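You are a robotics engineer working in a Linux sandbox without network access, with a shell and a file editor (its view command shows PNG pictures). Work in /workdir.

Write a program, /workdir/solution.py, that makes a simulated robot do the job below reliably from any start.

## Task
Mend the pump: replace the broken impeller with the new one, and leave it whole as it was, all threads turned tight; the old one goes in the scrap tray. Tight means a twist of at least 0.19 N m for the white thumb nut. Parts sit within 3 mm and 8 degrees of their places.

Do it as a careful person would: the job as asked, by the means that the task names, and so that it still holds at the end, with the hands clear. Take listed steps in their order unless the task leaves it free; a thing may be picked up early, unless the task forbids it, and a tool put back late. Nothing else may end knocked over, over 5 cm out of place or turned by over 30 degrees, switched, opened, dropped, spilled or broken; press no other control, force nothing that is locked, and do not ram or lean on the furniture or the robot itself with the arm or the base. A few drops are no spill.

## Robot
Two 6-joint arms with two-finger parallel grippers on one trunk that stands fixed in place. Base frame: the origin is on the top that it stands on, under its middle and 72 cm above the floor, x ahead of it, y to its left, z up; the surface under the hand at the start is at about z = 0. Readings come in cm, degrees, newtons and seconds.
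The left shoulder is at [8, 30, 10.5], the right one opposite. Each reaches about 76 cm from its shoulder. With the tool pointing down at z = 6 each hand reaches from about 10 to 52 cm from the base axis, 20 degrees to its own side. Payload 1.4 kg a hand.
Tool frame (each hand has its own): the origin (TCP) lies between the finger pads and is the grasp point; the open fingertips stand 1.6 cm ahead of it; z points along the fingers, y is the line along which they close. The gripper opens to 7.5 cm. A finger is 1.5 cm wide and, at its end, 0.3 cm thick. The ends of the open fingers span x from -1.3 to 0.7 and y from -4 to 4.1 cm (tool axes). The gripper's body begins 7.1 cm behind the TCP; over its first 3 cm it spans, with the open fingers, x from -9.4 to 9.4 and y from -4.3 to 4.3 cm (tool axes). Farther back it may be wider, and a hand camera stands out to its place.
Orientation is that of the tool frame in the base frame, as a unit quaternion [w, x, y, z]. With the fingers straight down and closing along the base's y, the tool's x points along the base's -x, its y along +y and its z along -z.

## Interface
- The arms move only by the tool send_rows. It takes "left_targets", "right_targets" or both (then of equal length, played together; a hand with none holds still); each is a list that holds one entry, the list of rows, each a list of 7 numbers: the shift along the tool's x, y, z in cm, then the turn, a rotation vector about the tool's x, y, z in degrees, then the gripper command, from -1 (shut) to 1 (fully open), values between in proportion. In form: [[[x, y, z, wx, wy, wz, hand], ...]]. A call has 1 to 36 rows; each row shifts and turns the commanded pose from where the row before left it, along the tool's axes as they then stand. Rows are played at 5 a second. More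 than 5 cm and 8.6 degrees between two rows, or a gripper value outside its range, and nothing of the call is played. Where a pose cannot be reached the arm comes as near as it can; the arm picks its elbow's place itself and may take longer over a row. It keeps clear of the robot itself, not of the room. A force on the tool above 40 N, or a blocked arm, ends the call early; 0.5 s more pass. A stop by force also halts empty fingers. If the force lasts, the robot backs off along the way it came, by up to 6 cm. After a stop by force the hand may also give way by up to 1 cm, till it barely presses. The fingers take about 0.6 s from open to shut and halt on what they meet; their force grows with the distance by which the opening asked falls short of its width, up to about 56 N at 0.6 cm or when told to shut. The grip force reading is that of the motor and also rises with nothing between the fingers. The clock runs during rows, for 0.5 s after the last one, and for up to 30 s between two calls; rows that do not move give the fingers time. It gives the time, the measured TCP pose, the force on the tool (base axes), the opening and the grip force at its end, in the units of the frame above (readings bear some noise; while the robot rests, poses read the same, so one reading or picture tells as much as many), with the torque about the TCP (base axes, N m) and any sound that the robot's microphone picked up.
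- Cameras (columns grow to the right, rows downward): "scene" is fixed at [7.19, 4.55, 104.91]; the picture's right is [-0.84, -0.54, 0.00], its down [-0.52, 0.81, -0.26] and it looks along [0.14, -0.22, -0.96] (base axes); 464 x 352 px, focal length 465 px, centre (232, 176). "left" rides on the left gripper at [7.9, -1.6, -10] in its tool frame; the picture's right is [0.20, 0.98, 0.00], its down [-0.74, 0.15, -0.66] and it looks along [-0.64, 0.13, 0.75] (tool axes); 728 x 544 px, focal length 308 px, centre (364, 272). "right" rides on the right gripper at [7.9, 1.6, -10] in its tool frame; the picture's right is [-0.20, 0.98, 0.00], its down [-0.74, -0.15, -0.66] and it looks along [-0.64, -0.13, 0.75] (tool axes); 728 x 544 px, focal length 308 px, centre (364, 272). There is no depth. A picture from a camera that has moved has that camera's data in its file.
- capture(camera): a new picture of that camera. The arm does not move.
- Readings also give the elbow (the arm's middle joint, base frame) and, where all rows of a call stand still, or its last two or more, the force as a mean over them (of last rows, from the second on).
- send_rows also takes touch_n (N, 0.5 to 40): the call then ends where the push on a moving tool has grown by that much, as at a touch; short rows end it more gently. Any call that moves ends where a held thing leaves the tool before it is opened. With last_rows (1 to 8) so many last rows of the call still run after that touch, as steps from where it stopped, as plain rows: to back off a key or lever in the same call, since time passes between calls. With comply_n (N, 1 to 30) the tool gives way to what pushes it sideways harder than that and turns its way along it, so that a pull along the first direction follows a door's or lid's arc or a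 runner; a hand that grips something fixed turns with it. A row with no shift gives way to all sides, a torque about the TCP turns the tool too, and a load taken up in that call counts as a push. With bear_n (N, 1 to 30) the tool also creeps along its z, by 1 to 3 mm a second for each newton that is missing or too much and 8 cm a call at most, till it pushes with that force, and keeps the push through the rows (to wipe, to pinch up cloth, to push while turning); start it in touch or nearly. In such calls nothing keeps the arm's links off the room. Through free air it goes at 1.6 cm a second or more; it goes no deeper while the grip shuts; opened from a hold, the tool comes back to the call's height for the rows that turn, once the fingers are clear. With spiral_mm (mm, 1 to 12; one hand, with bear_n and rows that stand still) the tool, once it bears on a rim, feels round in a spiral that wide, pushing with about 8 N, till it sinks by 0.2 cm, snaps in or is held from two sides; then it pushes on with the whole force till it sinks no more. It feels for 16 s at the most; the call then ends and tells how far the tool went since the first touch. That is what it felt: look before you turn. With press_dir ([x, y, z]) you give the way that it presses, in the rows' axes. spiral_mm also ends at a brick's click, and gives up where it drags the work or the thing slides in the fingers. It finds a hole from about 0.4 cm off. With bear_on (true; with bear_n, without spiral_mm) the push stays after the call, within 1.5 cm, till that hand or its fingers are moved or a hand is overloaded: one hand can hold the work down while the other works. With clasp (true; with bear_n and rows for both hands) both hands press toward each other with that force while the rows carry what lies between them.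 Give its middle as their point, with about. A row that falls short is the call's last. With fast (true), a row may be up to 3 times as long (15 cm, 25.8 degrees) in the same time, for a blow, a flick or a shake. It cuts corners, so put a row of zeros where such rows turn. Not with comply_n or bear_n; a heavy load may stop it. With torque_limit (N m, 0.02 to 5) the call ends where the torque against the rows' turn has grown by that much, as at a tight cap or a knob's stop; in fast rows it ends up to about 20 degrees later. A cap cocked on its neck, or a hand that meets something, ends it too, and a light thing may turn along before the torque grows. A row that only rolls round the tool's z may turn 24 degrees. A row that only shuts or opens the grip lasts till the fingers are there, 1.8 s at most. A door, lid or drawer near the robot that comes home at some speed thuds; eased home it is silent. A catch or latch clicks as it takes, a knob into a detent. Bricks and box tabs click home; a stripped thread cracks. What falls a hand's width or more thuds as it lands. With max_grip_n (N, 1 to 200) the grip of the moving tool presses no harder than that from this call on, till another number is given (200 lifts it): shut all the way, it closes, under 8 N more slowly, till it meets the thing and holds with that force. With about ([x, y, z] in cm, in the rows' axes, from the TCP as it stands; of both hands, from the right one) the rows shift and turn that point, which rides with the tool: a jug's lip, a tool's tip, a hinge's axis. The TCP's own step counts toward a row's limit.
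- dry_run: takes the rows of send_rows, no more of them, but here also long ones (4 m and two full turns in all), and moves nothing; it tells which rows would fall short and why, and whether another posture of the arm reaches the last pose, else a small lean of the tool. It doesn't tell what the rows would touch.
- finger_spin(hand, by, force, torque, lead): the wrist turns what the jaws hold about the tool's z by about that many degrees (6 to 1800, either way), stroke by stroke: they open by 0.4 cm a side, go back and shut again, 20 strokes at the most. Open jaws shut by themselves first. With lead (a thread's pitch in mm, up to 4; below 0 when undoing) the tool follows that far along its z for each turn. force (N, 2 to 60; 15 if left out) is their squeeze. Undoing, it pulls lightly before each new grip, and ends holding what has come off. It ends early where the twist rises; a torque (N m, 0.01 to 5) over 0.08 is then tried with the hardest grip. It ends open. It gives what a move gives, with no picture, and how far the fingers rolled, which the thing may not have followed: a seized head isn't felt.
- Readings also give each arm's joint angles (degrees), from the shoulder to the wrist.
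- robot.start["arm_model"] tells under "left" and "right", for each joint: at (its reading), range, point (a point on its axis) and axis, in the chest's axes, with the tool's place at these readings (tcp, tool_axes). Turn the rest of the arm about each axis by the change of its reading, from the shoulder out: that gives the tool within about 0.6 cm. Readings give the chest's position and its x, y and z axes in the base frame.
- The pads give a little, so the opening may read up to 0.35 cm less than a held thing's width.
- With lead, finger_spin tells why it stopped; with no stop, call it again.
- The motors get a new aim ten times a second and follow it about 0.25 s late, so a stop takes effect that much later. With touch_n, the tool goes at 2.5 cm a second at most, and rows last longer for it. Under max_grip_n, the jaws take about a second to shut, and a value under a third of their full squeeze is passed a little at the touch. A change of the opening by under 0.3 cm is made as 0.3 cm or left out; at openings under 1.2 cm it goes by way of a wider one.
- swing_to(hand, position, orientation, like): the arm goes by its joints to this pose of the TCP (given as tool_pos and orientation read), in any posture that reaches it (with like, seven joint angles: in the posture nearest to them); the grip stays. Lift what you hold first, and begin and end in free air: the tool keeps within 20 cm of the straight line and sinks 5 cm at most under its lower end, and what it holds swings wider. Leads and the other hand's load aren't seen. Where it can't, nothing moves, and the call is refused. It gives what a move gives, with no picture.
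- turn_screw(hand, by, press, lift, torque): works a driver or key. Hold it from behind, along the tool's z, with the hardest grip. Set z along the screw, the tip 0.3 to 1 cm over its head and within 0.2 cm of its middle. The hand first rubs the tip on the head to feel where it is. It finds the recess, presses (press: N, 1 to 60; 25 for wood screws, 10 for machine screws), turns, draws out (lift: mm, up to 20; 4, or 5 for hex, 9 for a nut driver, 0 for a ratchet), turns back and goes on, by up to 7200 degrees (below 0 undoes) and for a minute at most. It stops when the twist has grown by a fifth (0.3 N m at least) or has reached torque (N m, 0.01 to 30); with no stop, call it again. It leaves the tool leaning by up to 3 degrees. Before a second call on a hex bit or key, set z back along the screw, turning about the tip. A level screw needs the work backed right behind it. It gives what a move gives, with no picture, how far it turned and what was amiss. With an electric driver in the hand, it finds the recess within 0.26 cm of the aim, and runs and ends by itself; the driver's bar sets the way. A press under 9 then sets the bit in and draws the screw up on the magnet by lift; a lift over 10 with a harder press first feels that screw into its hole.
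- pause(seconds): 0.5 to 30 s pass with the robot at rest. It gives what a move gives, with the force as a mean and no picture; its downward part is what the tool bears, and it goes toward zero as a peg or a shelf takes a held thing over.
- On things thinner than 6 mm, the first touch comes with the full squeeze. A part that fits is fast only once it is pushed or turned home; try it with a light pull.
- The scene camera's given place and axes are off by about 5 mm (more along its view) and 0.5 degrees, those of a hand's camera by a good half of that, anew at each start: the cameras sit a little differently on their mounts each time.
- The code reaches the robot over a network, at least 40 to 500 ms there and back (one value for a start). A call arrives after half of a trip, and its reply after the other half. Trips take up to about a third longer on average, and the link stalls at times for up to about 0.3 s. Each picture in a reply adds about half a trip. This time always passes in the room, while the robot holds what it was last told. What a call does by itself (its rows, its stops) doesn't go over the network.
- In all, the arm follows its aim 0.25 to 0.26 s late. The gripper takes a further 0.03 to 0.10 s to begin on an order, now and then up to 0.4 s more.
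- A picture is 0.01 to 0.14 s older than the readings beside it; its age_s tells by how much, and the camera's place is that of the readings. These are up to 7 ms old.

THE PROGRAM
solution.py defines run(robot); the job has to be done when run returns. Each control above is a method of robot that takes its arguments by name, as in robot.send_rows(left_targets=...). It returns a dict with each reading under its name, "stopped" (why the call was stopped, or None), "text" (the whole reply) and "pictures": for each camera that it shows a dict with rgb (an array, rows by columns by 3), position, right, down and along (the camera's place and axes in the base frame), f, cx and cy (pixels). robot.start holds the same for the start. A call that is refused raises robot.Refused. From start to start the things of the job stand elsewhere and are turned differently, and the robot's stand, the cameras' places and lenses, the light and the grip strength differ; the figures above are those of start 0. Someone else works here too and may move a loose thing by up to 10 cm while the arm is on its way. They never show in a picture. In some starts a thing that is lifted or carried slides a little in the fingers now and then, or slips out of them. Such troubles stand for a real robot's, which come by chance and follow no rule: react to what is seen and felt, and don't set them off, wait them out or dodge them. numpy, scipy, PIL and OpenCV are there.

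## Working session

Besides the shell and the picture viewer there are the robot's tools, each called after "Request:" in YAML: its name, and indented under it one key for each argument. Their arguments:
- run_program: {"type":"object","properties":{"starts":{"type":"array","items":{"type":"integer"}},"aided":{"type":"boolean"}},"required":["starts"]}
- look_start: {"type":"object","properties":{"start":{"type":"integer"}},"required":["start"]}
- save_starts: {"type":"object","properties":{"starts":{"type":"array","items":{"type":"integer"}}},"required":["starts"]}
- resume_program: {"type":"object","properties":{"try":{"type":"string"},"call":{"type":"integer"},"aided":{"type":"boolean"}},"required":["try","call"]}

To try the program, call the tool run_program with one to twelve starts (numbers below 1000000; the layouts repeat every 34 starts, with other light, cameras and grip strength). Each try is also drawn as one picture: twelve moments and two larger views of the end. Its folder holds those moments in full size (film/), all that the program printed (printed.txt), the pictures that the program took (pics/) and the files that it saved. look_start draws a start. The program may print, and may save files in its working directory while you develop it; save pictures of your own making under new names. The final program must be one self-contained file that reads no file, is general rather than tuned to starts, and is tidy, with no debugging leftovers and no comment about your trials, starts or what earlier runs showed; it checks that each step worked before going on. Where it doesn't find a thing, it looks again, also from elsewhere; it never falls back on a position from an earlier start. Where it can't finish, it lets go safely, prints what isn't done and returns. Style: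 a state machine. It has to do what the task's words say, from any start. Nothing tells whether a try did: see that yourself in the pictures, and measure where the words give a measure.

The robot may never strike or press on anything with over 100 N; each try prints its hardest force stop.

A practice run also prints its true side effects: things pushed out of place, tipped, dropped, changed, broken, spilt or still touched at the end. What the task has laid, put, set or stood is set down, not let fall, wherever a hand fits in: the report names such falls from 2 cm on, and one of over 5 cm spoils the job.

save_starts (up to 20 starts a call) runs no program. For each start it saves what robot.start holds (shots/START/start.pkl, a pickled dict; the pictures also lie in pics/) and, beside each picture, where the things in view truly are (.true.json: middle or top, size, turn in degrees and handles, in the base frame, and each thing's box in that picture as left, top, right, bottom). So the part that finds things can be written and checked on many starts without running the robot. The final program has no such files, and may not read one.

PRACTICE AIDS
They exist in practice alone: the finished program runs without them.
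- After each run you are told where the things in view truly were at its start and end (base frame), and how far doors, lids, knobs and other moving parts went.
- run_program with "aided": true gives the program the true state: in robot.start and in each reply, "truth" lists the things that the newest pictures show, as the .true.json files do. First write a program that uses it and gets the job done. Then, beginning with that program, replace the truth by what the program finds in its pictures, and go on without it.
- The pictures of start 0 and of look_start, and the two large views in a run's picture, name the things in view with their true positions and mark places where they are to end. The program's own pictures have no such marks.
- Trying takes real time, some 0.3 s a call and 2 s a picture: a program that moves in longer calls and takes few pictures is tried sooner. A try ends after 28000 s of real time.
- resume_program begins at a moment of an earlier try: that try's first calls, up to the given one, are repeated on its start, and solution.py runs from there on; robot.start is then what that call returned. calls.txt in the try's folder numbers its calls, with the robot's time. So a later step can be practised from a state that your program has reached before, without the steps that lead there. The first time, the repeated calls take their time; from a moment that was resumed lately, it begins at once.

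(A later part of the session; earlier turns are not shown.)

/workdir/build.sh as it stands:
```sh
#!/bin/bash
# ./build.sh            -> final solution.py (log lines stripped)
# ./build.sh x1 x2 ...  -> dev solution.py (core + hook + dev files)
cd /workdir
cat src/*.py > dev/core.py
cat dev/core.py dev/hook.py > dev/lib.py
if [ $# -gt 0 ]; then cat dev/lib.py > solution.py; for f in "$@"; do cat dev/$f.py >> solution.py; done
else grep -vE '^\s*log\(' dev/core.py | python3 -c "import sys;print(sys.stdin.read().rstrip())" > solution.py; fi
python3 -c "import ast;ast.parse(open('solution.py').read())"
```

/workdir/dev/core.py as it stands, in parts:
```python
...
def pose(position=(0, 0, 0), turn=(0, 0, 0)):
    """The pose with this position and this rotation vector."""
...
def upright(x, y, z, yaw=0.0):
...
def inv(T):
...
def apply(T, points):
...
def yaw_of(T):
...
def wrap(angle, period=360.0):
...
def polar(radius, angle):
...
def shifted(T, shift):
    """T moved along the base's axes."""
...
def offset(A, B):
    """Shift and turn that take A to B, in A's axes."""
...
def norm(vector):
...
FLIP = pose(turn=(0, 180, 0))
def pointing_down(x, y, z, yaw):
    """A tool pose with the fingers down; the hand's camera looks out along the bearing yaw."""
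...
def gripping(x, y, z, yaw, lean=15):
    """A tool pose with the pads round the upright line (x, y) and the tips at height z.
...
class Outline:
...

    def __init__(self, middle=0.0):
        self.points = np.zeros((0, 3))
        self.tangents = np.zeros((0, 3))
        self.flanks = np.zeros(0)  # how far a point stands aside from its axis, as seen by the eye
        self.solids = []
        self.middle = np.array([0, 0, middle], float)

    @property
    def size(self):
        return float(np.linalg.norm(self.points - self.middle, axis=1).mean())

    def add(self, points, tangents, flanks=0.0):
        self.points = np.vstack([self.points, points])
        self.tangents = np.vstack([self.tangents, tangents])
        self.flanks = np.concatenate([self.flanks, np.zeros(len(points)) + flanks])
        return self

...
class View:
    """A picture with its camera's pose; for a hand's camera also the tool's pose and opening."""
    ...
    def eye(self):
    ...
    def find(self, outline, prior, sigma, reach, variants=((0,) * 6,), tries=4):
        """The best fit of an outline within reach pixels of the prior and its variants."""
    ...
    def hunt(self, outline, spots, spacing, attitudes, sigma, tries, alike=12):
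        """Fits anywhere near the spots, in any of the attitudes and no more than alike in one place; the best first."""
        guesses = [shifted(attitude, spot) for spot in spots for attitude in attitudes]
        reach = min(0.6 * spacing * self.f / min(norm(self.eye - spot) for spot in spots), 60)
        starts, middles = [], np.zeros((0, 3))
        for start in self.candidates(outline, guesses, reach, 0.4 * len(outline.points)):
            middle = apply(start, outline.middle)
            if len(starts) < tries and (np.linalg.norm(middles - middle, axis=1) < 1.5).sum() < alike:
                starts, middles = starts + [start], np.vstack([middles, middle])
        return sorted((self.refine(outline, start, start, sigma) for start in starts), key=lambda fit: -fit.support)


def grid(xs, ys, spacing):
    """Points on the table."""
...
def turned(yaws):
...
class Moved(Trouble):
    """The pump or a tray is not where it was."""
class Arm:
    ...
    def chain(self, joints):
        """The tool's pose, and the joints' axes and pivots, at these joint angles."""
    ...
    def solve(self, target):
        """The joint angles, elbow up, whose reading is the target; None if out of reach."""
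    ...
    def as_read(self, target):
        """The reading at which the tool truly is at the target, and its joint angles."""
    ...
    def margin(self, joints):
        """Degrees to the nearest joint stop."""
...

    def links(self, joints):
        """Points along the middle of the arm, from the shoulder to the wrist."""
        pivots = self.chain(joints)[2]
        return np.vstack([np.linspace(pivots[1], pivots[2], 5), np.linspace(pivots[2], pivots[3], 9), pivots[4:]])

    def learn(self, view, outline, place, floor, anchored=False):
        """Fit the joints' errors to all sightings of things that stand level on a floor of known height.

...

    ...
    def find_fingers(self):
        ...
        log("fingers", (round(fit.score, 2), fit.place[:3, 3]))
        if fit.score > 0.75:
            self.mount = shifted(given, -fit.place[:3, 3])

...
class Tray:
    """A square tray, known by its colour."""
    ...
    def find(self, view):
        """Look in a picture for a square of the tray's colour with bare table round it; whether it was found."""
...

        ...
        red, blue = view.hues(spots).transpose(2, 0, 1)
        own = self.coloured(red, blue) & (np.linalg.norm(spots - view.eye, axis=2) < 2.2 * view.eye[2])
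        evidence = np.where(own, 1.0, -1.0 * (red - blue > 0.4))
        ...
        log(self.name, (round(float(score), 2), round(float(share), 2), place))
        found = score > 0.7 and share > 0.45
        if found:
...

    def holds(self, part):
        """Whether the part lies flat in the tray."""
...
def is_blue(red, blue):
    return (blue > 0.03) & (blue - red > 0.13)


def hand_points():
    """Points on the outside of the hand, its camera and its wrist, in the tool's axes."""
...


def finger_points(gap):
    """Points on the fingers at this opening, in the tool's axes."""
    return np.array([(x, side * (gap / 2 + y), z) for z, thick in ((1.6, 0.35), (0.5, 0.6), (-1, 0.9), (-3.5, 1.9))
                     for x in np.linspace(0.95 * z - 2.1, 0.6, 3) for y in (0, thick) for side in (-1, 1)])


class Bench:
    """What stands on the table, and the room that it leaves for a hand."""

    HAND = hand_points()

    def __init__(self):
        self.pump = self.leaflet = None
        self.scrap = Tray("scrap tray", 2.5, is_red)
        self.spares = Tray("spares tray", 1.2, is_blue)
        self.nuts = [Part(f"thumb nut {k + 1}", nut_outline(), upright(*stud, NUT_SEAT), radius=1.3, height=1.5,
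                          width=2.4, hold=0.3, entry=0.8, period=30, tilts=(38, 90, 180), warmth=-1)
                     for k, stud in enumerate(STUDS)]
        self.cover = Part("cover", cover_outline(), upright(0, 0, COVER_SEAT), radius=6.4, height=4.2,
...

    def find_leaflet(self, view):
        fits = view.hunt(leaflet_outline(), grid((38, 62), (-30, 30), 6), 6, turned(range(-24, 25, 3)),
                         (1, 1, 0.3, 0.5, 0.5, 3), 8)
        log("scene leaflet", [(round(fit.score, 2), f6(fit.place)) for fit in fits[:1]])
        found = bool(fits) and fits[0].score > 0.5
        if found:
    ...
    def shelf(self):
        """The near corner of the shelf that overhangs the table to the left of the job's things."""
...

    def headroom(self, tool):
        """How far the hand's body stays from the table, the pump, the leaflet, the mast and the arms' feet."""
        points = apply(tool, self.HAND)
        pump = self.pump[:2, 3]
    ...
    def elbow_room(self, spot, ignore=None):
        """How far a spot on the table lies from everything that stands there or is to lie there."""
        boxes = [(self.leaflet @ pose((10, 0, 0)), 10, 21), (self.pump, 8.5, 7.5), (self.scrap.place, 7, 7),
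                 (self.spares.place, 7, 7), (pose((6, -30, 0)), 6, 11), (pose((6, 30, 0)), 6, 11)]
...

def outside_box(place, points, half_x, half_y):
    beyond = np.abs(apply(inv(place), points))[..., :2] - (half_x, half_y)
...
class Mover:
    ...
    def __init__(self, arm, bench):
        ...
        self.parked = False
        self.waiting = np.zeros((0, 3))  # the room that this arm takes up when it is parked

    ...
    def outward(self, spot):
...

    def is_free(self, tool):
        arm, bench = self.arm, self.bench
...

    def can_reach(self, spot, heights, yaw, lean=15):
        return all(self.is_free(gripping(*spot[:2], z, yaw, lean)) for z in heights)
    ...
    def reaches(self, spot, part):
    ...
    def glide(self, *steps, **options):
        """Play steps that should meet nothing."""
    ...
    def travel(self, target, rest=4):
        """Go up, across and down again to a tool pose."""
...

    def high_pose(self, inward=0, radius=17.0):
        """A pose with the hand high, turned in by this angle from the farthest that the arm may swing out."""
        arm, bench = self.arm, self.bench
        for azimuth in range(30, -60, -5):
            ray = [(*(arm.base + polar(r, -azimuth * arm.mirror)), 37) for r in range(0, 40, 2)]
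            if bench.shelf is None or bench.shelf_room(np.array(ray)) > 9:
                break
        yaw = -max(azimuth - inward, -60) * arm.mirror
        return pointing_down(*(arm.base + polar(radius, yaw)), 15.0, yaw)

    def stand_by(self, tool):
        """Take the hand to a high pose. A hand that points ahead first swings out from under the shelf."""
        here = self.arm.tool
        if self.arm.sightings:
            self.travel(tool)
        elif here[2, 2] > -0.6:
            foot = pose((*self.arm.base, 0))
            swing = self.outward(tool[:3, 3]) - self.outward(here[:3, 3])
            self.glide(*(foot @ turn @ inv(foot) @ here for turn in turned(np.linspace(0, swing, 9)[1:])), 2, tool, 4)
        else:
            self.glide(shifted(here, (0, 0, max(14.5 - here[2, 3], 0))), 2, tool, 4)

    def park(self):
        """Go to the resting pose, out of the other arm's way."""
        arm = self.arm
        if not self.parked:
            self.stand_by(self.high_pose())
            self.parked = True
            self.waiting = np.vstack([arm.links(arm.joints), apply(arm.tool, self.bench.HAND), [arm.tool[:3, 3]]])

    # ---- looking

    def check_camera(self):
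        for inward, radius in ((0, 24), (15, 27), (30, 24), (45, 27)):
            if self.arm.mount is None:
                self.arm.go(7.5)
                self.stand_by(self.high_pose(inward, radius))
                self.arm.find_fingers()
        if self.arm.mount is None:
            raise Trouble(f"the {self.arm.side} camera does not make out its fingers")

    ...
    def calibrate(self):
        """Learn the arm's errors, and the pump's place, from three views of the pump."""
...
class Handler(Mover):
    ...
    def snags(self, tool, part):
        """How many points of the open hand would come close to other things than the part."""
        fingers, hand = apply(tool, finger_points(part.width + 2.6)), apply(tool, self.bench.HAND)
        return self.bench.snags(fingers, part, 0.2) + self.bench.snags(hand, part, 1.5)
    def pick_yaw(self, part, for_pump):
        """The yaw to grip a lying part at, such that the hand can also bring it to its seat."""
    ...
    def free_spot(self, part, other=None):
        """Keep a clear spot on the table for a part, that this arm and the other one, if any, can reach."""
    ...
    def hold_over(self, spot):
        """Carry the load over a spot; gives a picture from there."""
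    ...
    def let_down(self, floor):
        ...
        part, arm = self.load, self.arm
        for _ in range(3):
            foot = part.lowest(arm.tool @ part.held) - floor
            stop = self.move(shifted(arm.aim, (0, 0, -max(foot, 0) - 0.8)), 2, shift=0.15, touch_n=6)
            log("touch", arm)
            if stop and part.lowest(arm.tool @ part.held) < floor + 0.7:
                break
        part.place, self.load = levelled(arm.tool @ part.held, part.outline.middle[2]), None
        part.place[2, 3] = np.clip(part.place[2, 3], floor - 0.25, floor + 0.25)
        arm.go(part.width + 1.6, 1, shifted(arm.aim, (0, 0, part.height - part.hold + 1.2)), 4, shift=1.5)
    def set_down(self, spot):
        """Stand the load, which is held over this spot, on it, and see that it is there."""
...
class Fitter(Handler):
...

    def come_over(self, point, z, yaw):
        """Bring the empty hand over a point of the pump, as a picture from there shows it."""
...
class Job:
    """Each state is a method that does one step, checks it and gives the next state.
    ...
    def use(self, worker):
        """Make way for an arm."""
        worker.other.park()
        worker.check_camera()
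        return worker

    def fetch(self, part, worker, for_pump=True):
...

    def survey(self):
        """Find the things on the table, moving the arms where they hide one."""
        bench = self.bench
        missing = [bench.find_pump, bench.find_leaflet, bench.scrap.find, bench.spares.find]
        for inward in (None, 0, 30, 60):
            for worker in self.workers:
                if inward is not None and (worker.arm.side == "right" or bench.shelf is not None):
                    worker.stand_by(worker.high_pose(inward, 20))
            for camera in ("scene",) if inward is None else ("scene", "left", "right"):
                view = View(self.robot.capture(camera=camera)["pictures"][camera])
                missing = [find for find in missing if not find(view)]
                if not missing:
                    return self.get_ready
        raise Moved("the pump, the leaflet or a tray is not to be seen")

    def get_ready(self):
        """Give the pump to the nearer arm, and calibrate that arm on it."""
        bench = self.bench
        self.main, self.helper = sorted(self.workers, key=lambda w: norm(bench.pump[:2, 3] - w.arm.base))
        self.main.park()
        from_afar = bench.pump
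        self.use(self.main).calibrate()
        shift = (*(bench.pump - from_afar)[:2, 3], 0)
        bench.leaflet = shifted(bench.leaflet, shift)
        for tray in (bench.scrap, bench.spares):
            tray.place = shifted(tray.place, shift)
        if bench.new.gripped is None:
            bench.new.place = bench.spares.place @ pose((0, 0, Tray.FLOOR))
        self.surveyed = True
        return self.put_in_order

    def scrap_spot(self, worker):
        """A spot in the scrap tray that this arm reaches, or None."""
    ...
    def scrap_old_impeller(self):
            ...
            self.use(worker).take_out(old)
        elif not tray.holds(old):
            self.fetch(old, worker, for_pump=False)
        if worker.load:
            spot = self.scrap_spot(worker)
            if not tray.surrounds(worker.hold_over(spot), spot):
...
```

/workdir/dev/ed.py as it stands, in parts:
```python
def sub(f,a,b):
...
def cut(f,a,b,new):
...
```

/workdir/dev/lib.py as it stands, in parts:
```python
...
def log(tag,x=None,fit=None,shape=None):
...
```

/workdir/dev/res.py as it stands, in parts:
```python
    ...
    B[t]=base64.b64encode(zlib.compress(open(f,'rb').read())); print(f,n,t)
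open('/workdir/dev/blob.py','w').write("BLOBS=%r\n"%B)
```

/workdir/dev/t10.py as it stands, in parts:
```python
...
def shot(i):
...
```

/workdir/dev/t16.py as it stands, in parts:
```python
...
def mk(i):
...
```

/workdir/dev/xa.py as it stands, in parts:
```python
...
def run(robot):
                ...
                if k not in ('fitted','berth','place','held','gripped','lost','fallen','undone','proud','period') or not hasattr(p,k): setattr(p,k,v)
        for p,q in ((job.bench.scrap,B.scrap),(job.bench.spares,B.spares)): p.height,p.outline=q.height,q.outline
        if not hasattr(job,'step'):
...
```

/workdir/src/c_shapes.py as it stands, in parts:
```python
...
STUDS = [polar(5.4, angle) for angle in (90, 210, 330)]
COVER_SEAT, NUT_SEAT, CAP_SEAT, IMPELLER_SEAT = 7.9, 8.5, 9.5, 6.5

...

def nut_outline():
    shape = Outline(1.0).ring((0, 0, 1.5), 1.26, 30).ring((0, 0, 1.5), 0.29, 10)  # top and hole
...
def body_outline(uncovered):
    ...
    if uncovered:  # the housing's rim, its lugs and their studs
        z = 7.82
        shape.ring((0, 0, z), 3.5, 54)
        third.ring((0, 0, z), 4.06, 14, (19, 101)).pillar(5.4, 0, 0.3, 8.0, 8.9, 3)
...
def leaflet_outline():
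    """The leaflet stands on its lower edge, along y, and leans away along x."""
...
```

```bash
cd /workdir && cat dev/ed.py && cat > /tmp/e1.py <<'E'
import sys; sys.path.insert(0,'/workdir/dev')
from ed import *
# ---- trays
sub('e_bench','< 2.2 * view.eye[2])','< 1.8 * view.eye[2])')
sub('e_bench','found = score > 0.7 and share > 0.45','found = score > 0.58 and share > 0.38')
sub('e_bench','return (blue > 0.03) & (blue - red > 0.13)','return (blue > 0) & (blue - red > 0.13) & (red < -0.08)')
sub('b_vision','min(norm(self.eye - spot) for spot in spots), 60)','min((norm(self.eye - spot) for spot in spots), default=1), 60)')
sub('d_arm','if fit.score > 0.75:','if fit.score > 0.7:')
# ---- body model
cut('e_bench','def hand_points():','def finger_points(gap):','')
cut('e_bench','def finger_points(gap):','class Bench:','')
sub('e_bench','''    HAND = hand_points()

''','')
sub('c_shapes','def nut_outline():','''def finger_points(gap):
    """Points on the fingers at this opening, in the tool's axes."""
    return np.array([(x, side * (gap / 2 + y), z) for z, thick in ((1.6, 0.35), (0.5, 0.6), (-1, 0.9), (-3.5, 1.9))
                     for x in np.linspace(0.95 * z - 2.1, 0.6, 3) for y in (0, thick) for side in (-1, 1)])


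def hand_points():
    """Points on the outside of the hand, its camera and its wrist, in the tool's axes."""
    body = [(x, y, -7.1) for x in np.linspace(-9.4, 3, 7) for y in np.linspace(-4.5, 4.5, 5)]
    camera = [(x, y, z) for x, z in ((6, -8), (9.5, -8.4), (11, -10.5), (8, -13)) for y in (-3.7, -1.2, 1.2, 3.7)]
    wrist = [(-9, y, -14) for y in (-4, 0, 4)]
    return np.array(body + camera + wrist, float)


HAND = hand_points()


def nut_outline():''')
sub('e_bench','apply(tool, self.HAND)','apply(tool, HAND)')
sub('f2_handler','apply(tool, self.bench.HAND)','apply(tool, HAND)')
cut('d_arm','    def links(self, joints):','    def learn(','''    def body(self, joints):
        """Spheres (x, y, z, radius) that take in the arm and its hand, all but the fingers."""
        tool, _, pivots = self.chain(joints)
        pieces = ((np.linspace(pivots[1], pivots[2], 5), 4.0), (np.linspace(pivots[2], pivots[3], 9), 4.0),
                  (pivots[4:], 6.0), (apply(tool, HAND), 1.5))
        return np.vstack([np.insert(points, 3, radius, axis=1) for points, radius in pieces])

''')
sub('e_bench','self.pump = self.leaflet = None','self.pump = self.leaflet = self.shelf = None')
cut('e_bench','    def find_leaflet(self, view):','        log("scene leaflet"','''    def find_leaflet(self, view):
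        """Look for the leaflet that stands behind the pump; whether it was found."""
        spots = [] if self.pump is None else grid((38, 62), self.pump[1, 3] + np.array([-9, 9]), 6)
        fits = view.hunt(leaflet_outline(), spots, 6, turned(range(-24, 25, 3)), (1, 1, 0.3, 0.5, 0.5, 3), 8)
''')
cut('e_bench','    @property\n    def shelf(self):','    def headroom(','''    def place_shelf(self):
        """A shelf overhangs the table to the left of the job's things; work out its near corner from them."""
        marks = ((self.leaflet, (-22.6, 36.5)), (self.spares.place, (0.7, 9.5)), (self.scrap.place, (1.5, 63.5)))
        if self.spares.place is not None or self.scrap.place is not None:
            corners = [place[:2, 3] + step for place, step in marks if place is not None]
            self.shelf = np.array([*np.median(corners, 0), 33.0])

    def shelf_room(self, spheres):
        return float((np.linalg.norm(np.maximum(self.shelf - spheres[:, :3], 0), axis=1) - spheres[:, 3]).min())

''')
sub('e_bench','(self.leaflet @ pose((10, 0, 0)), 10, 21)','(self.leaflet @ pose((10, 0, 0)), 11, 22)')
sub('e_bench','def outside_box(','''def apart(spheres, others):
    return float((cdist(spheres[:, :3], others[:, :3]) - spheres[:, 3:] - others[:, 3]).min(initial=99))


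def outside_box(''')
# ---- mover
sub('f1_mover','''        self.waiting = np.zeros((0, 3))  # the room that this arm takes up when it is parked''','''        self.waiting = np.zeros((0, 4))  # the spheres that this arm takes up while the other one works''')
cut('f1_mover','    def is_free(self, tool):','    def can_reach(','''    def room(self, tool, obstacle):
        """How far the arm stays from the shelf, and from an obstacle, at a tool pose; below 0 if it cannot be there."""
        arm, bench = self.arm, self.bench
        joints = arm.as_read(tool)[1] if bench.headroom(tool) > 1.0 else None
        if joints is None or arm.margin(joints) < 4:
            return -9.0
        body = arm.body(joints)
        return min(bench.shelf_room(body), apart(body, obstacle))

    def is_free(self, tool):
        return self.room(tool, self.other.waiting) > 2.2

''')
cut('f1_mover','    def high_pose(self','    # ---- looking','''    def high_pose(self, inward=0, radius=17.0):
        """A pose with the hand high, turned in by this angle from the farthest that the raised arm may swing out."""
        arm, bench = self.arm, self.bench
        for azimuth in range(30, -60, -5):
            ray = [(*(arm.base + polar(r, -azimuth * arm.mirror)), 37, 6) for r in range(0, 40, 2)]
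            if bench.shelf is None or bench.shelf_room(np.array(ray)) > 3:
                break
        yaw = -max(azimuth - inward, -60) * arm.mirror
        return pointing_down(*(arm.base + polar(radius, yaw)), 15.0, yaw)

    def folded_pose(self, azimuth):
        """The arm folded, so that it passes under the shelf."""
        return gripping(*(self.arm.base + polar(25.5, azimuth)), 11.2, azimuth, 56)

    @property
    def folded(self):
        return self.arm.tool[2, 2] > -0.6

    @property
    def rest_azimuth(self):
        """How far the folded arm swings out: not far under the shelf, where other things stand."""
        aside = self.bench.shelf[1] + 7 - self.arm.base[1] if self.arm.side == "left" else 99
        return -self.arm.mirror * float(np.degrees(np.arcsin(np.clip(aside / 25, 0, 0.5))))

    def swing_folded(self, azimuth):
        now = self.outward(self.arm.tool[:3, 3])
        self.glide(*map(self.folded_pose, np.linspace(now, azimuth, int(abs(azimuth - now) / 7) + 2)), 2)

    def unfold(self):
        if self.folded:
            self.swing_folded(self.outward(self.high_pose()[:3, 3]))
            self.glide(self.high_pose(), 2)

    def stand_by(self, inward=0, radius=17.0):
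        """Take the hand to a high pose."""
        self.unfold()
        here, tool = self.arm.tool, self.high_pose(inward, radius)
        if self.arm.sightings:
            self.travel(tool)
        else:
            self.glide(shifted(here, (0, 0, max(14.5 - here[2, 3], 0))), 1, tool, 4)

    def park(self):
        """Fold the arm, and swing it out of the other one's way."""
        if not self.parked:
            if not self.folded:
                self.stand_by()
            self.swing_folded(self.rest_azimuth)
            self.parked = True

''')
sub('f1_mover','self.stand_by(self.high_pose(inward, radius))','self.stand_by(inward, radius)')
# ---- job
sub('g_job','''        worker.other.park()
        worker.check_camera()
''','''        worker.other.park()
        worker.unfold()
        worker.check_camera()
''')
cut('g_job','    def survey(self):','    def scrap_spot(','''    def survey(self):
        """Find the things on the table, moving the arms where they hide one."""
        bench, first = self.bench, self.bench.leaflet is None or self.bench.shelf is None
        missing = [bench.find_pump, bench.scrap.find, bench.spares.find] + [bench.find_leaflet] * first
        for worker, inward in [(None, 0), *((worker, inward) for inward in (0, 30, 60) for worker in self.workers)]:
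            if worker and (worker.arm.side == "right" or bench.shelf is not None):
                worker.stand_by(inward, 20)
            for camera in ["scene"] + ([worker.arm.side] if inward else []):
                view = View(self.robot.capture(camera=camera)["pictures"][camera])
                missing = [find for find in missing if not find(view)]
                if first:
                    bench.place_shelf()
                if not missing:
                    return self.get_ready
        raise Moved("the pump, the leaflet or a tray is not to be seen")

    def get_ready(self):
        """Give the pump to the nearer arm, and calibrate that arm on it."""
        bench, from_afar = self.bench, self.bench.pump
        self.main, self.helper = sorted(self.workers, key=lambda w: norm(bench.pump[:2, 3] - w.arm.base))
        for worker in self.workers:
            worker.waiting = worker.arm.body(worker.arm.solve(worker.folded_pose(worker.rest_azimuth)))
        self.use(self.main).calibrate()
        shift = (*(bench.pump - from_afar)[:2, 3], 0)
        for tray in (bench.scrap, bench.spares):
            tray.place = shifted(tray.place, shift) if norm(shift) < 3.5 else tray.place
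        if bench.new.gripped is None:
            bench.new.place = bench.spares.place @ pose((0, 0, Tray.FLOOR))
        self.surveyed = True
        return self.put_in_order

''')
cut('g_job','''        if worker.load:
            spot = self.scrap_spot(worker)''','''        if not tray.holds(old):
            raise''','''        for _ in range(3):
            if worker.load:
                spot = self.scrap_spot(worker)
                if spot is None or not tray.find(worker.hold_over(spot)):
                    raise Moved("the scrap tray is not where it was")
                if outside_box(tray.place, (*spot, 0), 2.8, 2.8) < 0:
                    worker.set_down(spot)
''')
sub('g_job','''        if not tray.holds(old):
            raise''','''        if worker.load or not tray.holds(old):
            raise''')
E
python3 /tmp/e1.py && sed -i 's/for p,q in ((job.bench.scrap,B.scrap),(job.bench.spares,B.spares)): p.height,p.outline=q.height,q.outline/for p,q in ((job.bench.scrap,B.scrap),(job.bench.spares,B.spares)): p.height,p.coloured=q.height,q.coloured\n        if "shelf" not in vars(job.bench):\n            job.bench.place_shelf()\n            for w in job.workers: w.waiting=w.arm.body(w.arm.solve(w.folded_pose(w.rest_azimuth))); w.parked=False/' dev/xa.py && ./build.sh xa && grep -n "links\|bench.HAND" src/*.py
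```

```text
def sub(f,a,b):
    f='/workdir/src/'+f+'.py' if '/' not in f else f
    s=open(f).read(); assert s.count(a)==1,(f,s.count(a),a); open(f,'w').write(s.replace(a,b))
def cut(f,a,b,new):
    f='/workdir/src/'+f+'.py' if '/' not in f else f
    s=open(f).read(); assert s.count(a)==1,(f,s.count(a),a); i=s.index(a); j=s.index(b,i+1) if b else len(s); open(f,'w').write(s[:i]+new+s[j:])
```

```bash
cd /workdir && cat > /tmp/e2.py <<'E'
import sys; sys.path.insert(0,'/workdir/dev')
from ed import *
cut('f1_mover','    def swing_folded(self, azimuth):','    def stand_by(','''    def curve(self, start, end):
        """Tool poses from one to another, round the arm's foot; the arm swings early and stretches late."""
        first, last = (upright(*self.arm.base, 0, self.outward(tool[:3, 3])) for tool in (start, end))
        near = inv(first) @ start
        change, swing = offset(near, inv(last) @ end), yaw_of(last) - yaw_of(first)
        return [first @ upright(0, 0, 0, t * swing) @ near @ pose(t * t * change[:3], t * t * change[3:])
                for t in np.linspace(0, 1, int(abs(swing) / 7 + norm(change[:3]) / 4) + 2)[1:]]

    def swing_folded(self, azimuth):
        folded = self.folded_pose(self.outward(self.arm.tool[:3, 3]))
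        self.glide(folded, *self.curve(folded, self.folded_pose(azimuth)), 2)

    def unfold(self):
        if self.folded:
            self.swing_folded(self.outward(self.high_pose()[:3, 3]))
            self.glide(self.high_pose(), 2)

''')
sub('f3_fitter','''    def come_over(self''','''    def rim_poses(self):
        """Tool poses with the shut fingers on their side, their tips just inside the housing's rim between two studs."""
        pump = self.bench.pump
        for turn, lean, roll in product(range(-50, 51, 10), (50, 62), (-90, 90)):
            yaw = self.outward(pump[:3, 3]) + turn
            tips = shifted(upright(*polar(-2.8, yaw), RIM, yaw), pump[:3, 3]) @ pose(turn=(0, -lean, 0))
            tool = tips @ FLIP @ pose((0, 0, -1.6), (0, 0, roll))
            if min(norm(apply(inv(pump) @ tool, (-1.2, 0, -1.4))[:2] - stud) for stud in STUDS) > 3.2:
                yield tool

    def way_to_rim(self, other_tool):
        """Tool poses from the resting pose to the rim, clear of the other arm at a pose; None if there is no such way."""
        obstacle = self.other.arm.body(self.other.arm.solve(other_tool))
        for tool in sorted(self.rim_poses(), key=lambda tool: -self.room(tool, obstacle))[:6]:
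            before = shifted(tool @ pose((0, 0, -5)), (0, 0, 1.2))
            way = [*self.curve(self.folded_pose(self.rest_azimuth), before), tool]
            if all(self.room(step, obstacle) > 2 for step in way[::-1]):
                return way
        return None

    def come_over(self''')
sub('c_shapes','COVER_SEAT, NUT_SEAT, CAP_SEAT, IMPELLER_SEAT = 7.9, 8.5, 9.5, 6.5','RIM, COVER_SEAT, NUT_SEAT, CAP_SEAT, IMPELLER_SEAT = 7.82, 7.9, 8.5, 9.5, 6.5')
sub('c_shapes','''        z = 7.82
''','''        z = RIM
''')
E
python3 /tmp/e2.py && ./build.sh xa && cat > dev/t17.py <<'E'
from t16 import *
import time,sys
def setup(i):
    r=mk(i); v,T=shot(i); J=Job(r); b=J.bench
    b.pump=T['drain pump body']; b.leaflet=T['pump leaflet']@upright(0,0,0,90)@upright(-9.65,0,0); b.spares.place=T['blue spares tray']; b.scrap.place=T['scrap tray']
    b.new.place=b.spares.place@pose((0,0,.4)); b.place_shelf()
    for w in J.workers: w.waiting=w.arm.body(w.arm.solve(w.folded_pose(w.rest_azimuth)))
    J.main,J.helper=sorted(J.workers,key=lambda w:norm(b.pump[:2,3]-w.arm.base))
    return J
if __name__=='__main__':
  for i in range(34):
    J=setup(i); b=J.bench; m,h=J.main,J.helper; L=J.workers[1]
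    t=time.time(); o=f"{i} {m.arm.side} shelf{b.shelf[:2].round(0)} az{L.outward(L.high_pose()[:3,3]):.0f}/{L.rest_azimuth:.0f}"
    try:
        if not m.reaches(b.new.spot,b.new):
            b.new.berth=m.free_spot(b.new,h); o+=f" relay{b.new.berth} hy{wrap(h.pick_yaw(b.new,False)-h.outward(b.new.place[:3,3])):.0f}"; b.new.place=upright(*b.new.berth,0)
        if J.scrap_spot(m) is None: b.old.berth=m.free_spot(b.old,h); o+=f" oldrelay{b.old.berth} {J.scrap_spot(h)}"
        for p in (b.cover,*b.nuts,b.cap): p.berth=m.free_spot(p); o+=f" {p.berth}"
        o+=' swings '+str([int(round(m.swing(n)[2]-m.swing(n)[0])) for n in b.nuts])
    except Trouble as e: o+=' TROUBLE '+str(e)
    print(o,f'{time.time()-t:.1f}s')
E
cat > dev/t28.py <<'E'
from t17 import *
for i in range(34):
    J=setup(i); b=J.bench; m,h=J.main,J.helper; P=b.pump[:2,3]; t=time.time(); o=f'{i} {m.arm.side[0]} {P.round(0)}'
    for roll in (0,20,-20,40,-40,60,-60,80,-80,100,-100):
        yaw=m.outward(P)+roll
        if not m.can_reach(P,(9.8,13.3),yaw): o+='    x '; continue
        tool=gripping(*P,9.8,yaw); way=h.way_to_rim(tool); ob=m.arm.body(m.arm.solve(tool))
        o+=f' {max([h.room(p,ob) for p in h.rim_poses()]):4.1f}{"+" if way else "-"}'
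    print(o,f'{time.time()-t:.0f}s',flush=True)
E
python3 dev/t17.py > /tmp/t17.txt & python3 dev/t28.py; wait; cut -c1-200 /tmp/t17.txt
```

```text
0 r [ 22. -16.]  2.1-  1.8-  1.6-  1.9-  0.1-  2.0- -1.0-  2.2- -1.1-    x     x  2s
1 r [18. -6.]  2.1-  2.1-  2.0-  2.1-  2.1-  2.0-  2.1-  2.1-  2.1-    x     x  2s
2 l [15.  2.]  2.2+  2.2+  2.0+  1.9-  1.9-    x   2.1+    x   2.1+    x     x  1s
3 r [27. -7.]  1.9-  2.2-  1.8-  2.0-  2.0-  1.9-  2.0-  2.0-  0.6-    x     x  1s
4 r [ 23. -14.]  2.1-  2.1-  1.4-  1.9- -1.1-  2.0- -1.4-  2.2- -2.5-    x     x  2s
5 r [18. -5.]  2.2-  2.2-  2.0-  2.0-  2.0-  1.9-  2.0-  2.1-  2.0-    x     x  2s
6 r [20. -4.]  1.8-  2.0-  2.0-  2.2-  2.0-  2.0-  1.4-  1.8- -0.4-    x     x  2s
7 r [ 30. -14.]  1.7-  2.1- -0.6-  2.1- -1.5-  1.9- -3.1-  2.1- -1.8-    x     x  2s
8 l [24. 20.]  2.1+  2.0+  2.1+  1.2-  2.0- -1.2-  2.2+ -1.0-  2.2+    x     x  2s
9 r [19. -4.]  2.2-  2.1-  2.0-  2.0-  1.7-  2.0-  1.9-  2.0-  2.1-    x     x  1s
10 r [26. -8.]  2.0-  2.0-  2.1-  2.2-  2.1-  2.2-  0.8-  2.0- -1.0-    x     x  2s
11 r [ 24. -13.]  1.9-  2.2-  1.7-  2.0-  2.0-  1.9-  2.1-  2.0-  0.7-    x     x  1s
12 r [ 32. -15.]  1.8-  2.0-  1.9-  2.0-  2.0-  2.0-  0.7-  2.0- -1.0-    x     x  2s
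13 r [ 27. -12.]  1.9-  2.1-  2.1-  2.1-  2.1-  2.1-  1.7-  2.0-  0.3-    x     x  1s
14 r [25. -7.]  1.9-  2.1-  2.1-  2.1-  2.1-  2.1-  1.7-  2.0-  0.2-    x     x  2s
15 r [ 29. -15.]  1.8-  2.0-  2.1-  2.1-  2.1-  2.1-  1.2-  1.9- -0.8-    x     x  1s
16 r [ 30. -12.]  1.9-  2.0- -0.2-  2.0- -1.4-  1.9- -3.0-  2.2- -2.0-    x     x  2s
17 l [35. 19.]  2.1+  2.1+  2.1+  1.5-  2.0- -0.2-  2.2+ -1.0-  2.2+    x     x  1s
18 r [32. -6.]  2.1-  1.9-  2.1-  2.0-  1.3-  2.1- -0.8-  2.1- -1.2-    x     x  2s
19 r [ 23. -17.]  2.0-  2.0-  1.1-  1.9- -1.3-  2.0- -1.6-  2.2- -2.8-    x     x  2s
20 r [21. -8.]  1.9-  2.1-  2.1-  2.0-  0.9-  2.1- -1.5-  2.1- -2.2-    x     x  1s
21 r [ 21. -12.]  2.0-  2.0-  2.0-  2.0-  0.4-  2.2- -1.2-  2.2- -2.9-    x     x  2s
22 r [18. -3.]  2.0-  2.1-  1.9-  2.1-  2.1-  2.0-  2.1-  1.9-  1.3-    x     x  2s
23 r [ 22. -10.]  1.9-  1.8-  2.1-  2.0-  1.5-  2.2- -0.3-  2.0- -1.1-    x     x  2s
24 r [31. -9.]  1.8-  2.0-  2.0-  2.2-  2.0-  2.0-  1.4-  1.9- -0.5-    x     x  1s
25 r [ 27. -13.]  1.9-  2.0-  2.1-  2.2-  2.1-  2.2-  1.6-  1.9-  0.1-    x     x  1s
26 l [16. 14.]  2.0-  1.9-  1.8-  0.4-  1.9- -0.8-  2.2- -1.3-  2.1-    x     x  1s
27 r [26. -8.]  2.0-  1.8-  2.1-  2.0-  1.5-  2.2- -0.2-  2.0- -1.1-    x     x  2s
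28 r [25. -5.]  1.9-  1.9-  2.1-  2.1-  1.7-  2.1-  0.2-  2.0- -0.9-    x     x  2s
29 r [22. -5.]  2.1-  2.1-  1.9-  2.1-  2.1-  2.0-  2.1-  2.1-  1.7-    x     x  2s
30 l [30. 18.]  2.0+  2.0-  2.0+  0.1-  2.0- -1.3-  2.2- -1.1-  2.2+    x     x  2s
31 r [26. -4.]  2.0-  2.2-  2.0-  2.2-  2.1-  2.0-  2.1-  2.0-  0.9-    x     x  1s
32 r [ 19. -10.]  2.0-  1.9-  0.4-  1.8- -0.8-  2.0- -2.1-  2.2- -2.7-    x     x  1s
33 r [ 36. -16.]  2.1-  1.9-  2.1-  2.0-  1.6-  2.2-  0.1-  2.2- -1.1-    x     x  1s
0 right shelf[25. 23.] az-50/0 relay[13.5 -2.5] hy0 [ 37.5 -25. ] [25.5 -2.5] [33. -7.] [ 39. -13.] [ 36. -37.] swings [200, 200, 200] 0.9s
1 right shelf[25. 33.] az-20/25 relay[16.5  8. ] hy-40 [ 36.  -17.5] [33.  -5.5] [30.  2.] [25.5  9.5] [ 36.  -29.5] swings [200, 150, 200] 0.9s
2 left shelf[25. 42.] az5/30 oldrelay[30.   0.5] [ 25.  -21.9] [31.5 14. ] [ 13.5 -13. ] [28.5 -8.5] [36. 26.] [39.   3.5] swings [180, 160, 120] 1.1s
3 right shelf[25. 33.] az-20/24 relay[13.5 -1. ] hy-40 [ 40.5 -32.5] [ 36.  -20.5] [ 39.  -14.5] [ 12. -10.] [25.5  8. ] swings [200, 200, 200] 0.9s
4 right shelf[25. 22.] az-50/0 relay[16.5 -1. ] hy60 [ 36. -25.] [31.5 -2.5] [37.5 -7. ] [ 40.5 -13. ] [12.   6.5] swings [200, 200, 200] 1.0s
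5 right shelf[26. 34.] az-15/26 relay[31.5 -1. ] hy-40 [ 34.5 -14.5] [16.5  9.5] [ 37.5 -26.5] [31.5  8. ] [40.5 -4. ] swings [200, 140, 200] 0.9s
6 right shelf[26. 32.] az-25/21 relay[33.  2.] hy-40 [ 36. -16.] [15.   9.5] [39. -4.] [28.5  9.5] [ 36. -28.] swings [200, 150, 200] 0.9s
7 right shelf[24. 23.] az-50/0 [15. -4.] [ 37.5 -26.5] [ 37.5 -34. ] [36. -1.] [ 43.5 -29.5] swings [200, 200, 200] 0.8s
8 left shelf[26. 54.] az20/30 [39.  8.] [24.  5.] [36. 29.] [16.5  6.5] [40.5 21.5] swings [180, 180, 180] 1.1s
9 right shelf[26. 32.] az-25/21 relay[36.   0.5] hy-40 [ 33.  -14.5] [12. 11.] [30.  8.] [ 37.5 -26.5] [42.  -5.5] swings [200, 200, 160] 1.0s
10 right shelf[25. 32.] az-25/21 relay[12.   0.5] hy-40 [36.   6.5] [ 34.5 -19. ] [19.5  5. ] [ 36.  -26.5] [13.5  9.5] swings [200, 200, 200] 0.9s
11 right shelf[25. 22.] az-50/0 [ 36.  -29.5] [ 37.5 -17.5] [13.5 -1. ] [27.   0.5] [ 39. -10.] swings [200, 200, 200] 0.8s
12 right shelf[26. 22.] az-50/0 relay[22.5 -2.5] hy0 [ 12. -10.] [ 37.5 -31. ] [ 27. -28.] [33.   0.5] [ 37.5 -38.5] swings [200, 200, 200] 0.9s
13 right shelf[25. 23.] az-50/0 relay[13.5  0.5] hy0 [ 42. -43.] [ 36. -25.] [ 28.5 -26.5] [12.  -8.5] [ 36.  -32.5] swings [200, 200, 200] 0.9s
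14 right shelf[25. 33.] az-20/23 relay[15.  5.] hy-40 [ 40.5 -26.5] [39.  -5.5] [ 40.5 -13. ] [22.5  9.5] [39.  2.] swings [200, 200, 200] 1.0s
15 right shelf[26. 22.] az-50/0 relay[19.5 -1. ] hy0 [ 39. -34.] [ 42. -22.] [30. -1.] [15.  -8.5] [39.  -2.5] swings [200, 200, 200] 0.9s
16 right shelf[25. 23.] az-50/1 relay[21. -1.] hy0 [ 39.  -44.5] [ 37.5 -25. ] [16.5 -8.5] [12.   0.5] [ 36.  -32.5] swings [200, 200, 200] 0.8s
17 left shelf[27. 54.] az20/30 [16.5  8. ] [37.5 33.5] [28.5  5. ] [43.5 30.5] [36.  2.] swings [180, 180, 180] 1.1s
18 right shelf[25. 28.] az-35/12 relay[18.   0.5] hy0 [ 37.5 -25. ] [ 18. -10.] [ 25.5 -19. ] [12.  -5.5] [12.   6.5] swings [160, 200, 200] 0.8s
19 right shelf[25. 24.] az-45/2 relay[18. -1.] hy0 [34.5 -4. ] [ 36. -22.] [ 36.  -29.5] [ 39. -16.] [12. -7.] swings [200, 200, 200] 0.9s
20 right shelf[24. 29.] az-35/13 relay[12.   6.5] hy-30 [ 34.5 -19. ] [37.5 -7. ] [33.  2.] [ 36. -31.] [40.5  0.5] swings [200, 200, 200] 1.0s
21 right shelf[25. 23.] az-50/0 relay[13.5  0.5] hy0 [ 36. -22.] [31.5 -1. ] [37.5 -8.5] [ 37.5 -34. ] [39. -1.] swings [200, 200, 200] 0.9s
22 right shelf[25. 37.] az-10/30 relay[31.5  2. ] hy-40 [ 40.5 -31. ] [ 31.5 -11.5] [12. 11.] [36.  -5.5] [ 36. -19.] swings [200, 140, 200] 0.9s
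23 right shelf[27. 29.] az-30/13 relay[12.  2.] hy0 [34.5  2. ] [ 34.5 -17.5] [ 39.  -11.5] [ 37.5 -25. ] [ 39.  -32.5] swings [200, 200, 200] 0.9s
24 right shelf[26. 34.] az-20/25 relay[18. -1.] hy-40 [ 43.5 -35.5] [ 37.5 -25. ] [ 16.5 -10. ] [ 42. -19.] [30.  5.] swings [200, 200, 200] 0.9s
25 right shelf[25. 23.] az-50/1 relay[15.   0.5] hy0 [ 36. -31.] [ 40.5 -17.5] [13.5 -8.5] [ 42. -10.] [34.5  2. ] swings [200, 200, 200] 0.9s
26 left shelf[20. 47.] az10/30 [27.   0.5] [31.5 14. ] [12.  -2.5] [28.5 21.5] [36. 20.] swings [180, 180, 180] 1.2s
27 right shelf[27. 32.] az-20/21 relay[13.5  0.5] hy-40 [ 39.  -20.5] [19.5  6.5] [30.   6.5] [40.5 -2.5] [ 36.  -32.5] swings [200, 200, 200] 0.9s
28 right shelf[26. 34.] az-15/26 relay[12.  2.] hy-40 [ 39.  -17.5] [18.  8.] [42.  -5.5] [ 37.5 -29.5] [27. 11.] swings [200, 200, 200] 1.4s
29 right shelf[25. 32.] az-25/22 relay[34.5  0.5] hy-50 [ 37.5 -17.5] [12.  8.] [19.5  9.5] [40.5 -5.5] [30.   9.5] swings [200, 200, 200] 0.9s
30 left shelf[25. 53.] az20/30 [15.   6.5] [37.5 30.5] [27.   3.5] [37.5 38. ] [34.5  2. ] swings [180, 180, 180] 1.1s
31 right shelf[26. 33.] az-20/23 relay[12. -1.] hy-40 [ 39.  -20.5] [40.5 -8.5] [ 12. -10.] [13.5  8. ] [21.   9.5] swings [200, 200, 200] 0.8s
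32 right shelf[26. 23.] az-50/0 relay[12.  5.] hy0 [ 34.5 -20.5] [33.  -5.5] [28.5  0.5] [39.  -8.5] [ 36.  -32.5] swings [200, 200, 180] 0.9s
33 right shelf[24. 24.] az-50/2 [18. -4.] [ 37.5 -31. ] [30.  -2.5] [ 21. -16.] [37.5 -1. ] swings [180, 200, 200] 0.8s
```

```bash
cd /workdir && cat > dev/t29.py <<'E'
from t17 import *
for i in (3,0,8,26,33,2):
    J=setup(i); b=J.bench; m,h=J.main,J.helper; P=b.pump[:2,3]; print('==',i,P)
    for mroll in (0,40,-40):
      yaw=m.outward(P)+mroll
      if not m.can_reach(P,(9.8,13.3),yaw): continue
      ob=m.arm.body(m.arm.solve(gripping(*P,9.8,yaw)))
      for lean in (55,62,70,78):
        o=f'mroll {mroll:3d} lean {lean}'
        for roll in (-90,90):
          o+=' |'
          for turn in (-40,-20,0,20,40):
            y=h.outward(P)+turn
            tool=shifted(upright(*polar(-2.8,y),RIM,y),b.pump[:3,3])@pose(turn=(0,-lean,0))@FLIP@pose((0,0,-1.6),(0,0,roll))
            j=h.arm.solve(tool)
            if b.headroom(tool)<1: o+='    H'
            elif j is None: o+='    N'
            elif h.arm.margin(j)<4: o+='   M%d'%np.argmin(np.minimum(j-h.arm.limits[:,0],h.arm.limits[:,1]-j))
            else: o+=f' {h.room(tool,ob):4.1f}'
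        print(o)
print(h.arm.limits.T)
E
python3 dev/t29.py
```

```text
== 3 [26.7 -6.6]
mroll   0 lean 55 |  0.9  0.8  0.9   M5   M5 |   M5   M5  0.9 -0.0 -2.2
mroll   0 lean 62 |  1.8  1.7  2.0   M5   M5 |   M5   M5  2.0  1.2 -1.5
mroll   0 lean 70 |  2.9  3.0  3.3   M5   M5 |   M5   M5  3.3  2.5 -0.2
mroll   0 lean 78 |  4.1  4.3  4.7   M5   M5 |   M5   M5  4.7  3.8  1.2
mroll  40 lean 55 |  1.2  1.2  0.9   M5   M5 |   M5   M5  0.9  0.8  0.9
mroll  40 lean 62 |  2.0  2.0  1.8   M5   M5 |   M5   M5  1.8  1.7  2.0
mroll  40 lean 70 |  3.1  3.1  2.9   M5   M5 |   M5   M5  3.0  3.0  3.3
mroll  40 lean 78 |  4.4  4.3  4.1   M5   M5 |   M5   M5  4.1  4.2  4.7
mroll -40 lean 55 |  0.9  0.2 -1.7   M5   M5 |   M5   M5 -2.2 -2.6 -4.6
mroll -40 lean 62 |  2.0  1.4 -0.4   M5   M5 |   M5   M5 -1.5 -1.7 -2.9
mroll -40 lean 70 |  3.3  2.8  1.1   M5   M5 |   M5   M5 -0.2 -0.6 -1.0
mroll -40 lean 78 |  4.7  4.1  2.5   M5   M5 |   M5   M5  1.1  0.3  0.2
== 0 [ 21.7 -16. ]
mroll   0 lean 55 |  1.0  0.8  0.8   M5   M5 |   M5   M5  0.8  0.3 -2.0
mroll   0 lean 62 |  1.9  1.8  1.9   M5   M5 |   M5   M5  1.9  1.5 -1.0
mroll   0 lean 70 |  2.9  3.0  3.3   M5   M5 |   M5   M5  3.2  2.8  0.3
mroll   0 lean 78 |  4.1  4.2  4.6   M5   M5 |   M5   M5  4.6  4.1  1.7
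mroll  40 lean 55 |  1.1  1.3  1.0   M5   M5 |   M5   M5  0.8  0.8  0.8
mroll  40 lean 62 |  2.0  2.0  1.9   M5   M5 |   M5   M5  1.9  1.7  1.9
mroll  40 lean 70 |  3.0  3.2  2.9   M5   M5 |   M5   M5  2.9  3.0  3.2
mroll  40 lean 78 |  4.3  4.4  4.1   M5   M5 |   M5   M5  4.1  4.2  4.6
mroll -40 lean 55 |  0.8  0.4 -1.0   M5   M5 |   M5   M5 -2.0 -1.9 -4.6
mroll -40 lean 62 |  1.9  1.6  0.1   M5   M5 |   M5   M5 -1.0 -1.5 -2.8
mroll -40 lean 70 |  3.3  3.0  1.5   M5   M5 |   M5   M5  0.3 -0.8 -1.5
mroll -40 lean 78 |  4.6  4.3  2.8   M5   M5 |   M5   M5  1.7  0.1  0.0
== 8 [24.1 19.6]
mroll   0 lean 55 | -2.2 -0.7  0.8  0.9   M5 |    H -0.4  0.9  0.9  0.9
mroll   0 lean 62 | -1.3  0.3  2.0  1.9   M5 |    H  0.7  2.1  1.9  1.8
mroll   0 lean 70 | -0.6  1.5  3.4  3.2   M5 |    H  2.0  3.4  3.1  2.9
mroll   0 lean 78 |  0.5  2.8  4.7  4.5  4.1 |    H  3.3  4.7  4.4  4.1
mroll  40 lean 55 | -4.4 -4.0 -2.2 -0.7   M5 |    H -1.6 -1.6 -0.4  0.9
mroll  40 lean 62 | -2.7 -3.2 -1.3  0.3   M5 |    H -1.3 -1.0  0.7  2.1
mroll  40 lean 70 | -1.0 -1.6 -0.6  1.5   M5 |    H -0.2  0.3  2.0  3.4
mroll  40 lean 78 |  0.1  0.2  0.5  2.8  4.7 |    H  0.7  1.7  3.3  4.7
mroll -40 lean 55 |  0.9  0.9  0.9  0.2   M5 |    H  0.8  0.7  1.0  1.4
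mroll -40 lean 62 |  1.6  1.9  1.8  1.8   M5 |    H  1.9  1.8  1.9  2.2
mroll -40 lean 70 |  1.6  3.2  2.9  3.0   M5 |    H  3.2  2.9  3.0  3.4
mroll -40 lean 78 |  1.7  4.5  4.1  4.2  4.7 |    H  4.4  4.1  4.2  4.7
== 26 [15.5 14.2]
mroll   0 lean 55 |  0.7  0.8  0.9  0.2   M5 |   M5  0.9    H  1.0  1.4
mroll   0 lean 62 |  1.8  1.9    H  1.8   M5 |   M5  2.0    H  1.9  2.2
mroll   0 lean 70 |  3.1  3.2    H  2.9   M5 |   M5  3.2    H  2.9  3.3
mroll   0 lean 78 |  4.4    H    H  4.1  4.6 |  4.5    H    H  4.2  4.6
mroll  40 lean 55 | -2.3 -1.3  0.7  0.8   M5 |   M5 -0.7    H  0.9  0.9
mroll  40 lean 62 | -1.4 -0.3    H  1.9   M5 |   M5  0.4    H  2.0  1.8
mroll  40 lean 70 | -0.8  1.0    H  3.2   M5 |   M5  1.8    H  3.2  2.9
mroll  40 lean 78 |  0.3    H    H  4.5  4.2 |  1.5    H    H  4.5  4.1
mroll -40 lean 55 |  0.9  1.0  0.9  1.0   M5 |   M5  1.0    H  1.0  0.9
mroll -40 lean 62 |  1.8  1.9    H  2.0   M5 |   M5  1.9    H  2.0  1.7
mroll -40 lean 70 |  2.9  2.9    H  3.0   M5 |   M5  3.0    H  3.0  2.9
mroll -40 lean 78 |  4.2    H    H  4.2  4.1 |  4.1    H    H  4.3  4.1
== 33 [ 35.8 -16.1]
mroll   0 lean 55 |  0.9  0.9 -0.2   M5   M5 |   M5   M5 -0.4 -1.9 -3.7
mroll   0 lean 62 |  1.8  2.1  0.9   M5   M5 |   M5   M5  0.7 -1.5 -2.7
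mroll   0 lean 70 |  2.0  3.4  2.2   M5   M5 |   M5   M5  2.0 -0.6 -1.2
mroll   0 lean 78 |  2.0  3.5  3.5   M5   M5 |   M5   M5  3.2  0.6  0.2
mroll  40 lean 55 |  1.0  0.8  0.7   M5   M5 |   M5   M5  0.9  1.0 -0.4
mroll  40 lean 62 |  2.0  1.7  1.8   M5   M5 |   M5   M5  1.9  2.1  0.7
mroll  40 lean 70 |  2.0  2.9  3.1   M5   M5 |   M5   M5  3.1  3.5  2.0
mroll  40 lean 78 |  2.0  3.5  4.4   M5   M5 |   M5   M5  4.4  4.8  3.2
mroll -40 lean 55 | -0.2 -2.0 -1.6   M5   M5 |   M5   M5 -3.7 -4.4 -4.7
mroll -40 lean 62 |  0.9 -1.0 -1.2   M5   M5 |   M5   M5 -2.6 -3.1 -2.9
mroll -40 lean 70 |  2.0  0.4 -0.2   M5   M5 |   M5   M5 -1.2 -1.8 -1.6
mroll -40 lean 78 |  2.0  1.8  0.8   M5   M5 |   M5   M5  0.2 -0.1 -0.1
== 2 [14.9  2.3]
mroll   0 lean 55 |    H    H  0.8  0.4   M5 |    H    H  0.9  1.1  1.3
mroll   0 lean 62 |    H    H  1.7  2.0   M5 |    H    H  1.7  2.0  2.0
mroll   0 lean 70 |    H    H   M2   M2   M5 |    H    H   M2  3.0  3.2
mroll   0 lean 78 |    H    H   M2   M2   M5 |    H    H   M2  4.3  4.4
mroll  40 lean 55 |    H    H  0.9  0.9   M5 |    H    H  0.9  0.8  0.9
mroll  40 lean 62 |    H    H  2.1  1.8   M5 |    H    H  2.0  1.8  1.8
mroll  40 lean 70 |    H    H   M2   M2   M5 |    H    H   M2  3.0  3.0
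mroll  40 lean 78 |    H    H   M2   M2   M5 |    H    H   M2  4.3  4.2
mroll -40 lean 55 |    H    H  1.3  1.0   M5 |    H    H  0.8  0.9  0.9
mroll -40 lean 62 |    H    H  2.1  1.9   M5 |    H    H  2.0  1.9  1.7
mroll -40 lean 70 |    H    H   M2   M2   M5 |    H    H   M2  2.9  3.0
mroll -40 lean 78 |    H    H   M2   M2   M5 |    H    H   M2  4.1  4.2
[[-148.  -88.    2.  -88.    2. -118.]
 [ 173.  118.  175.   88.  178.  118.]]
```

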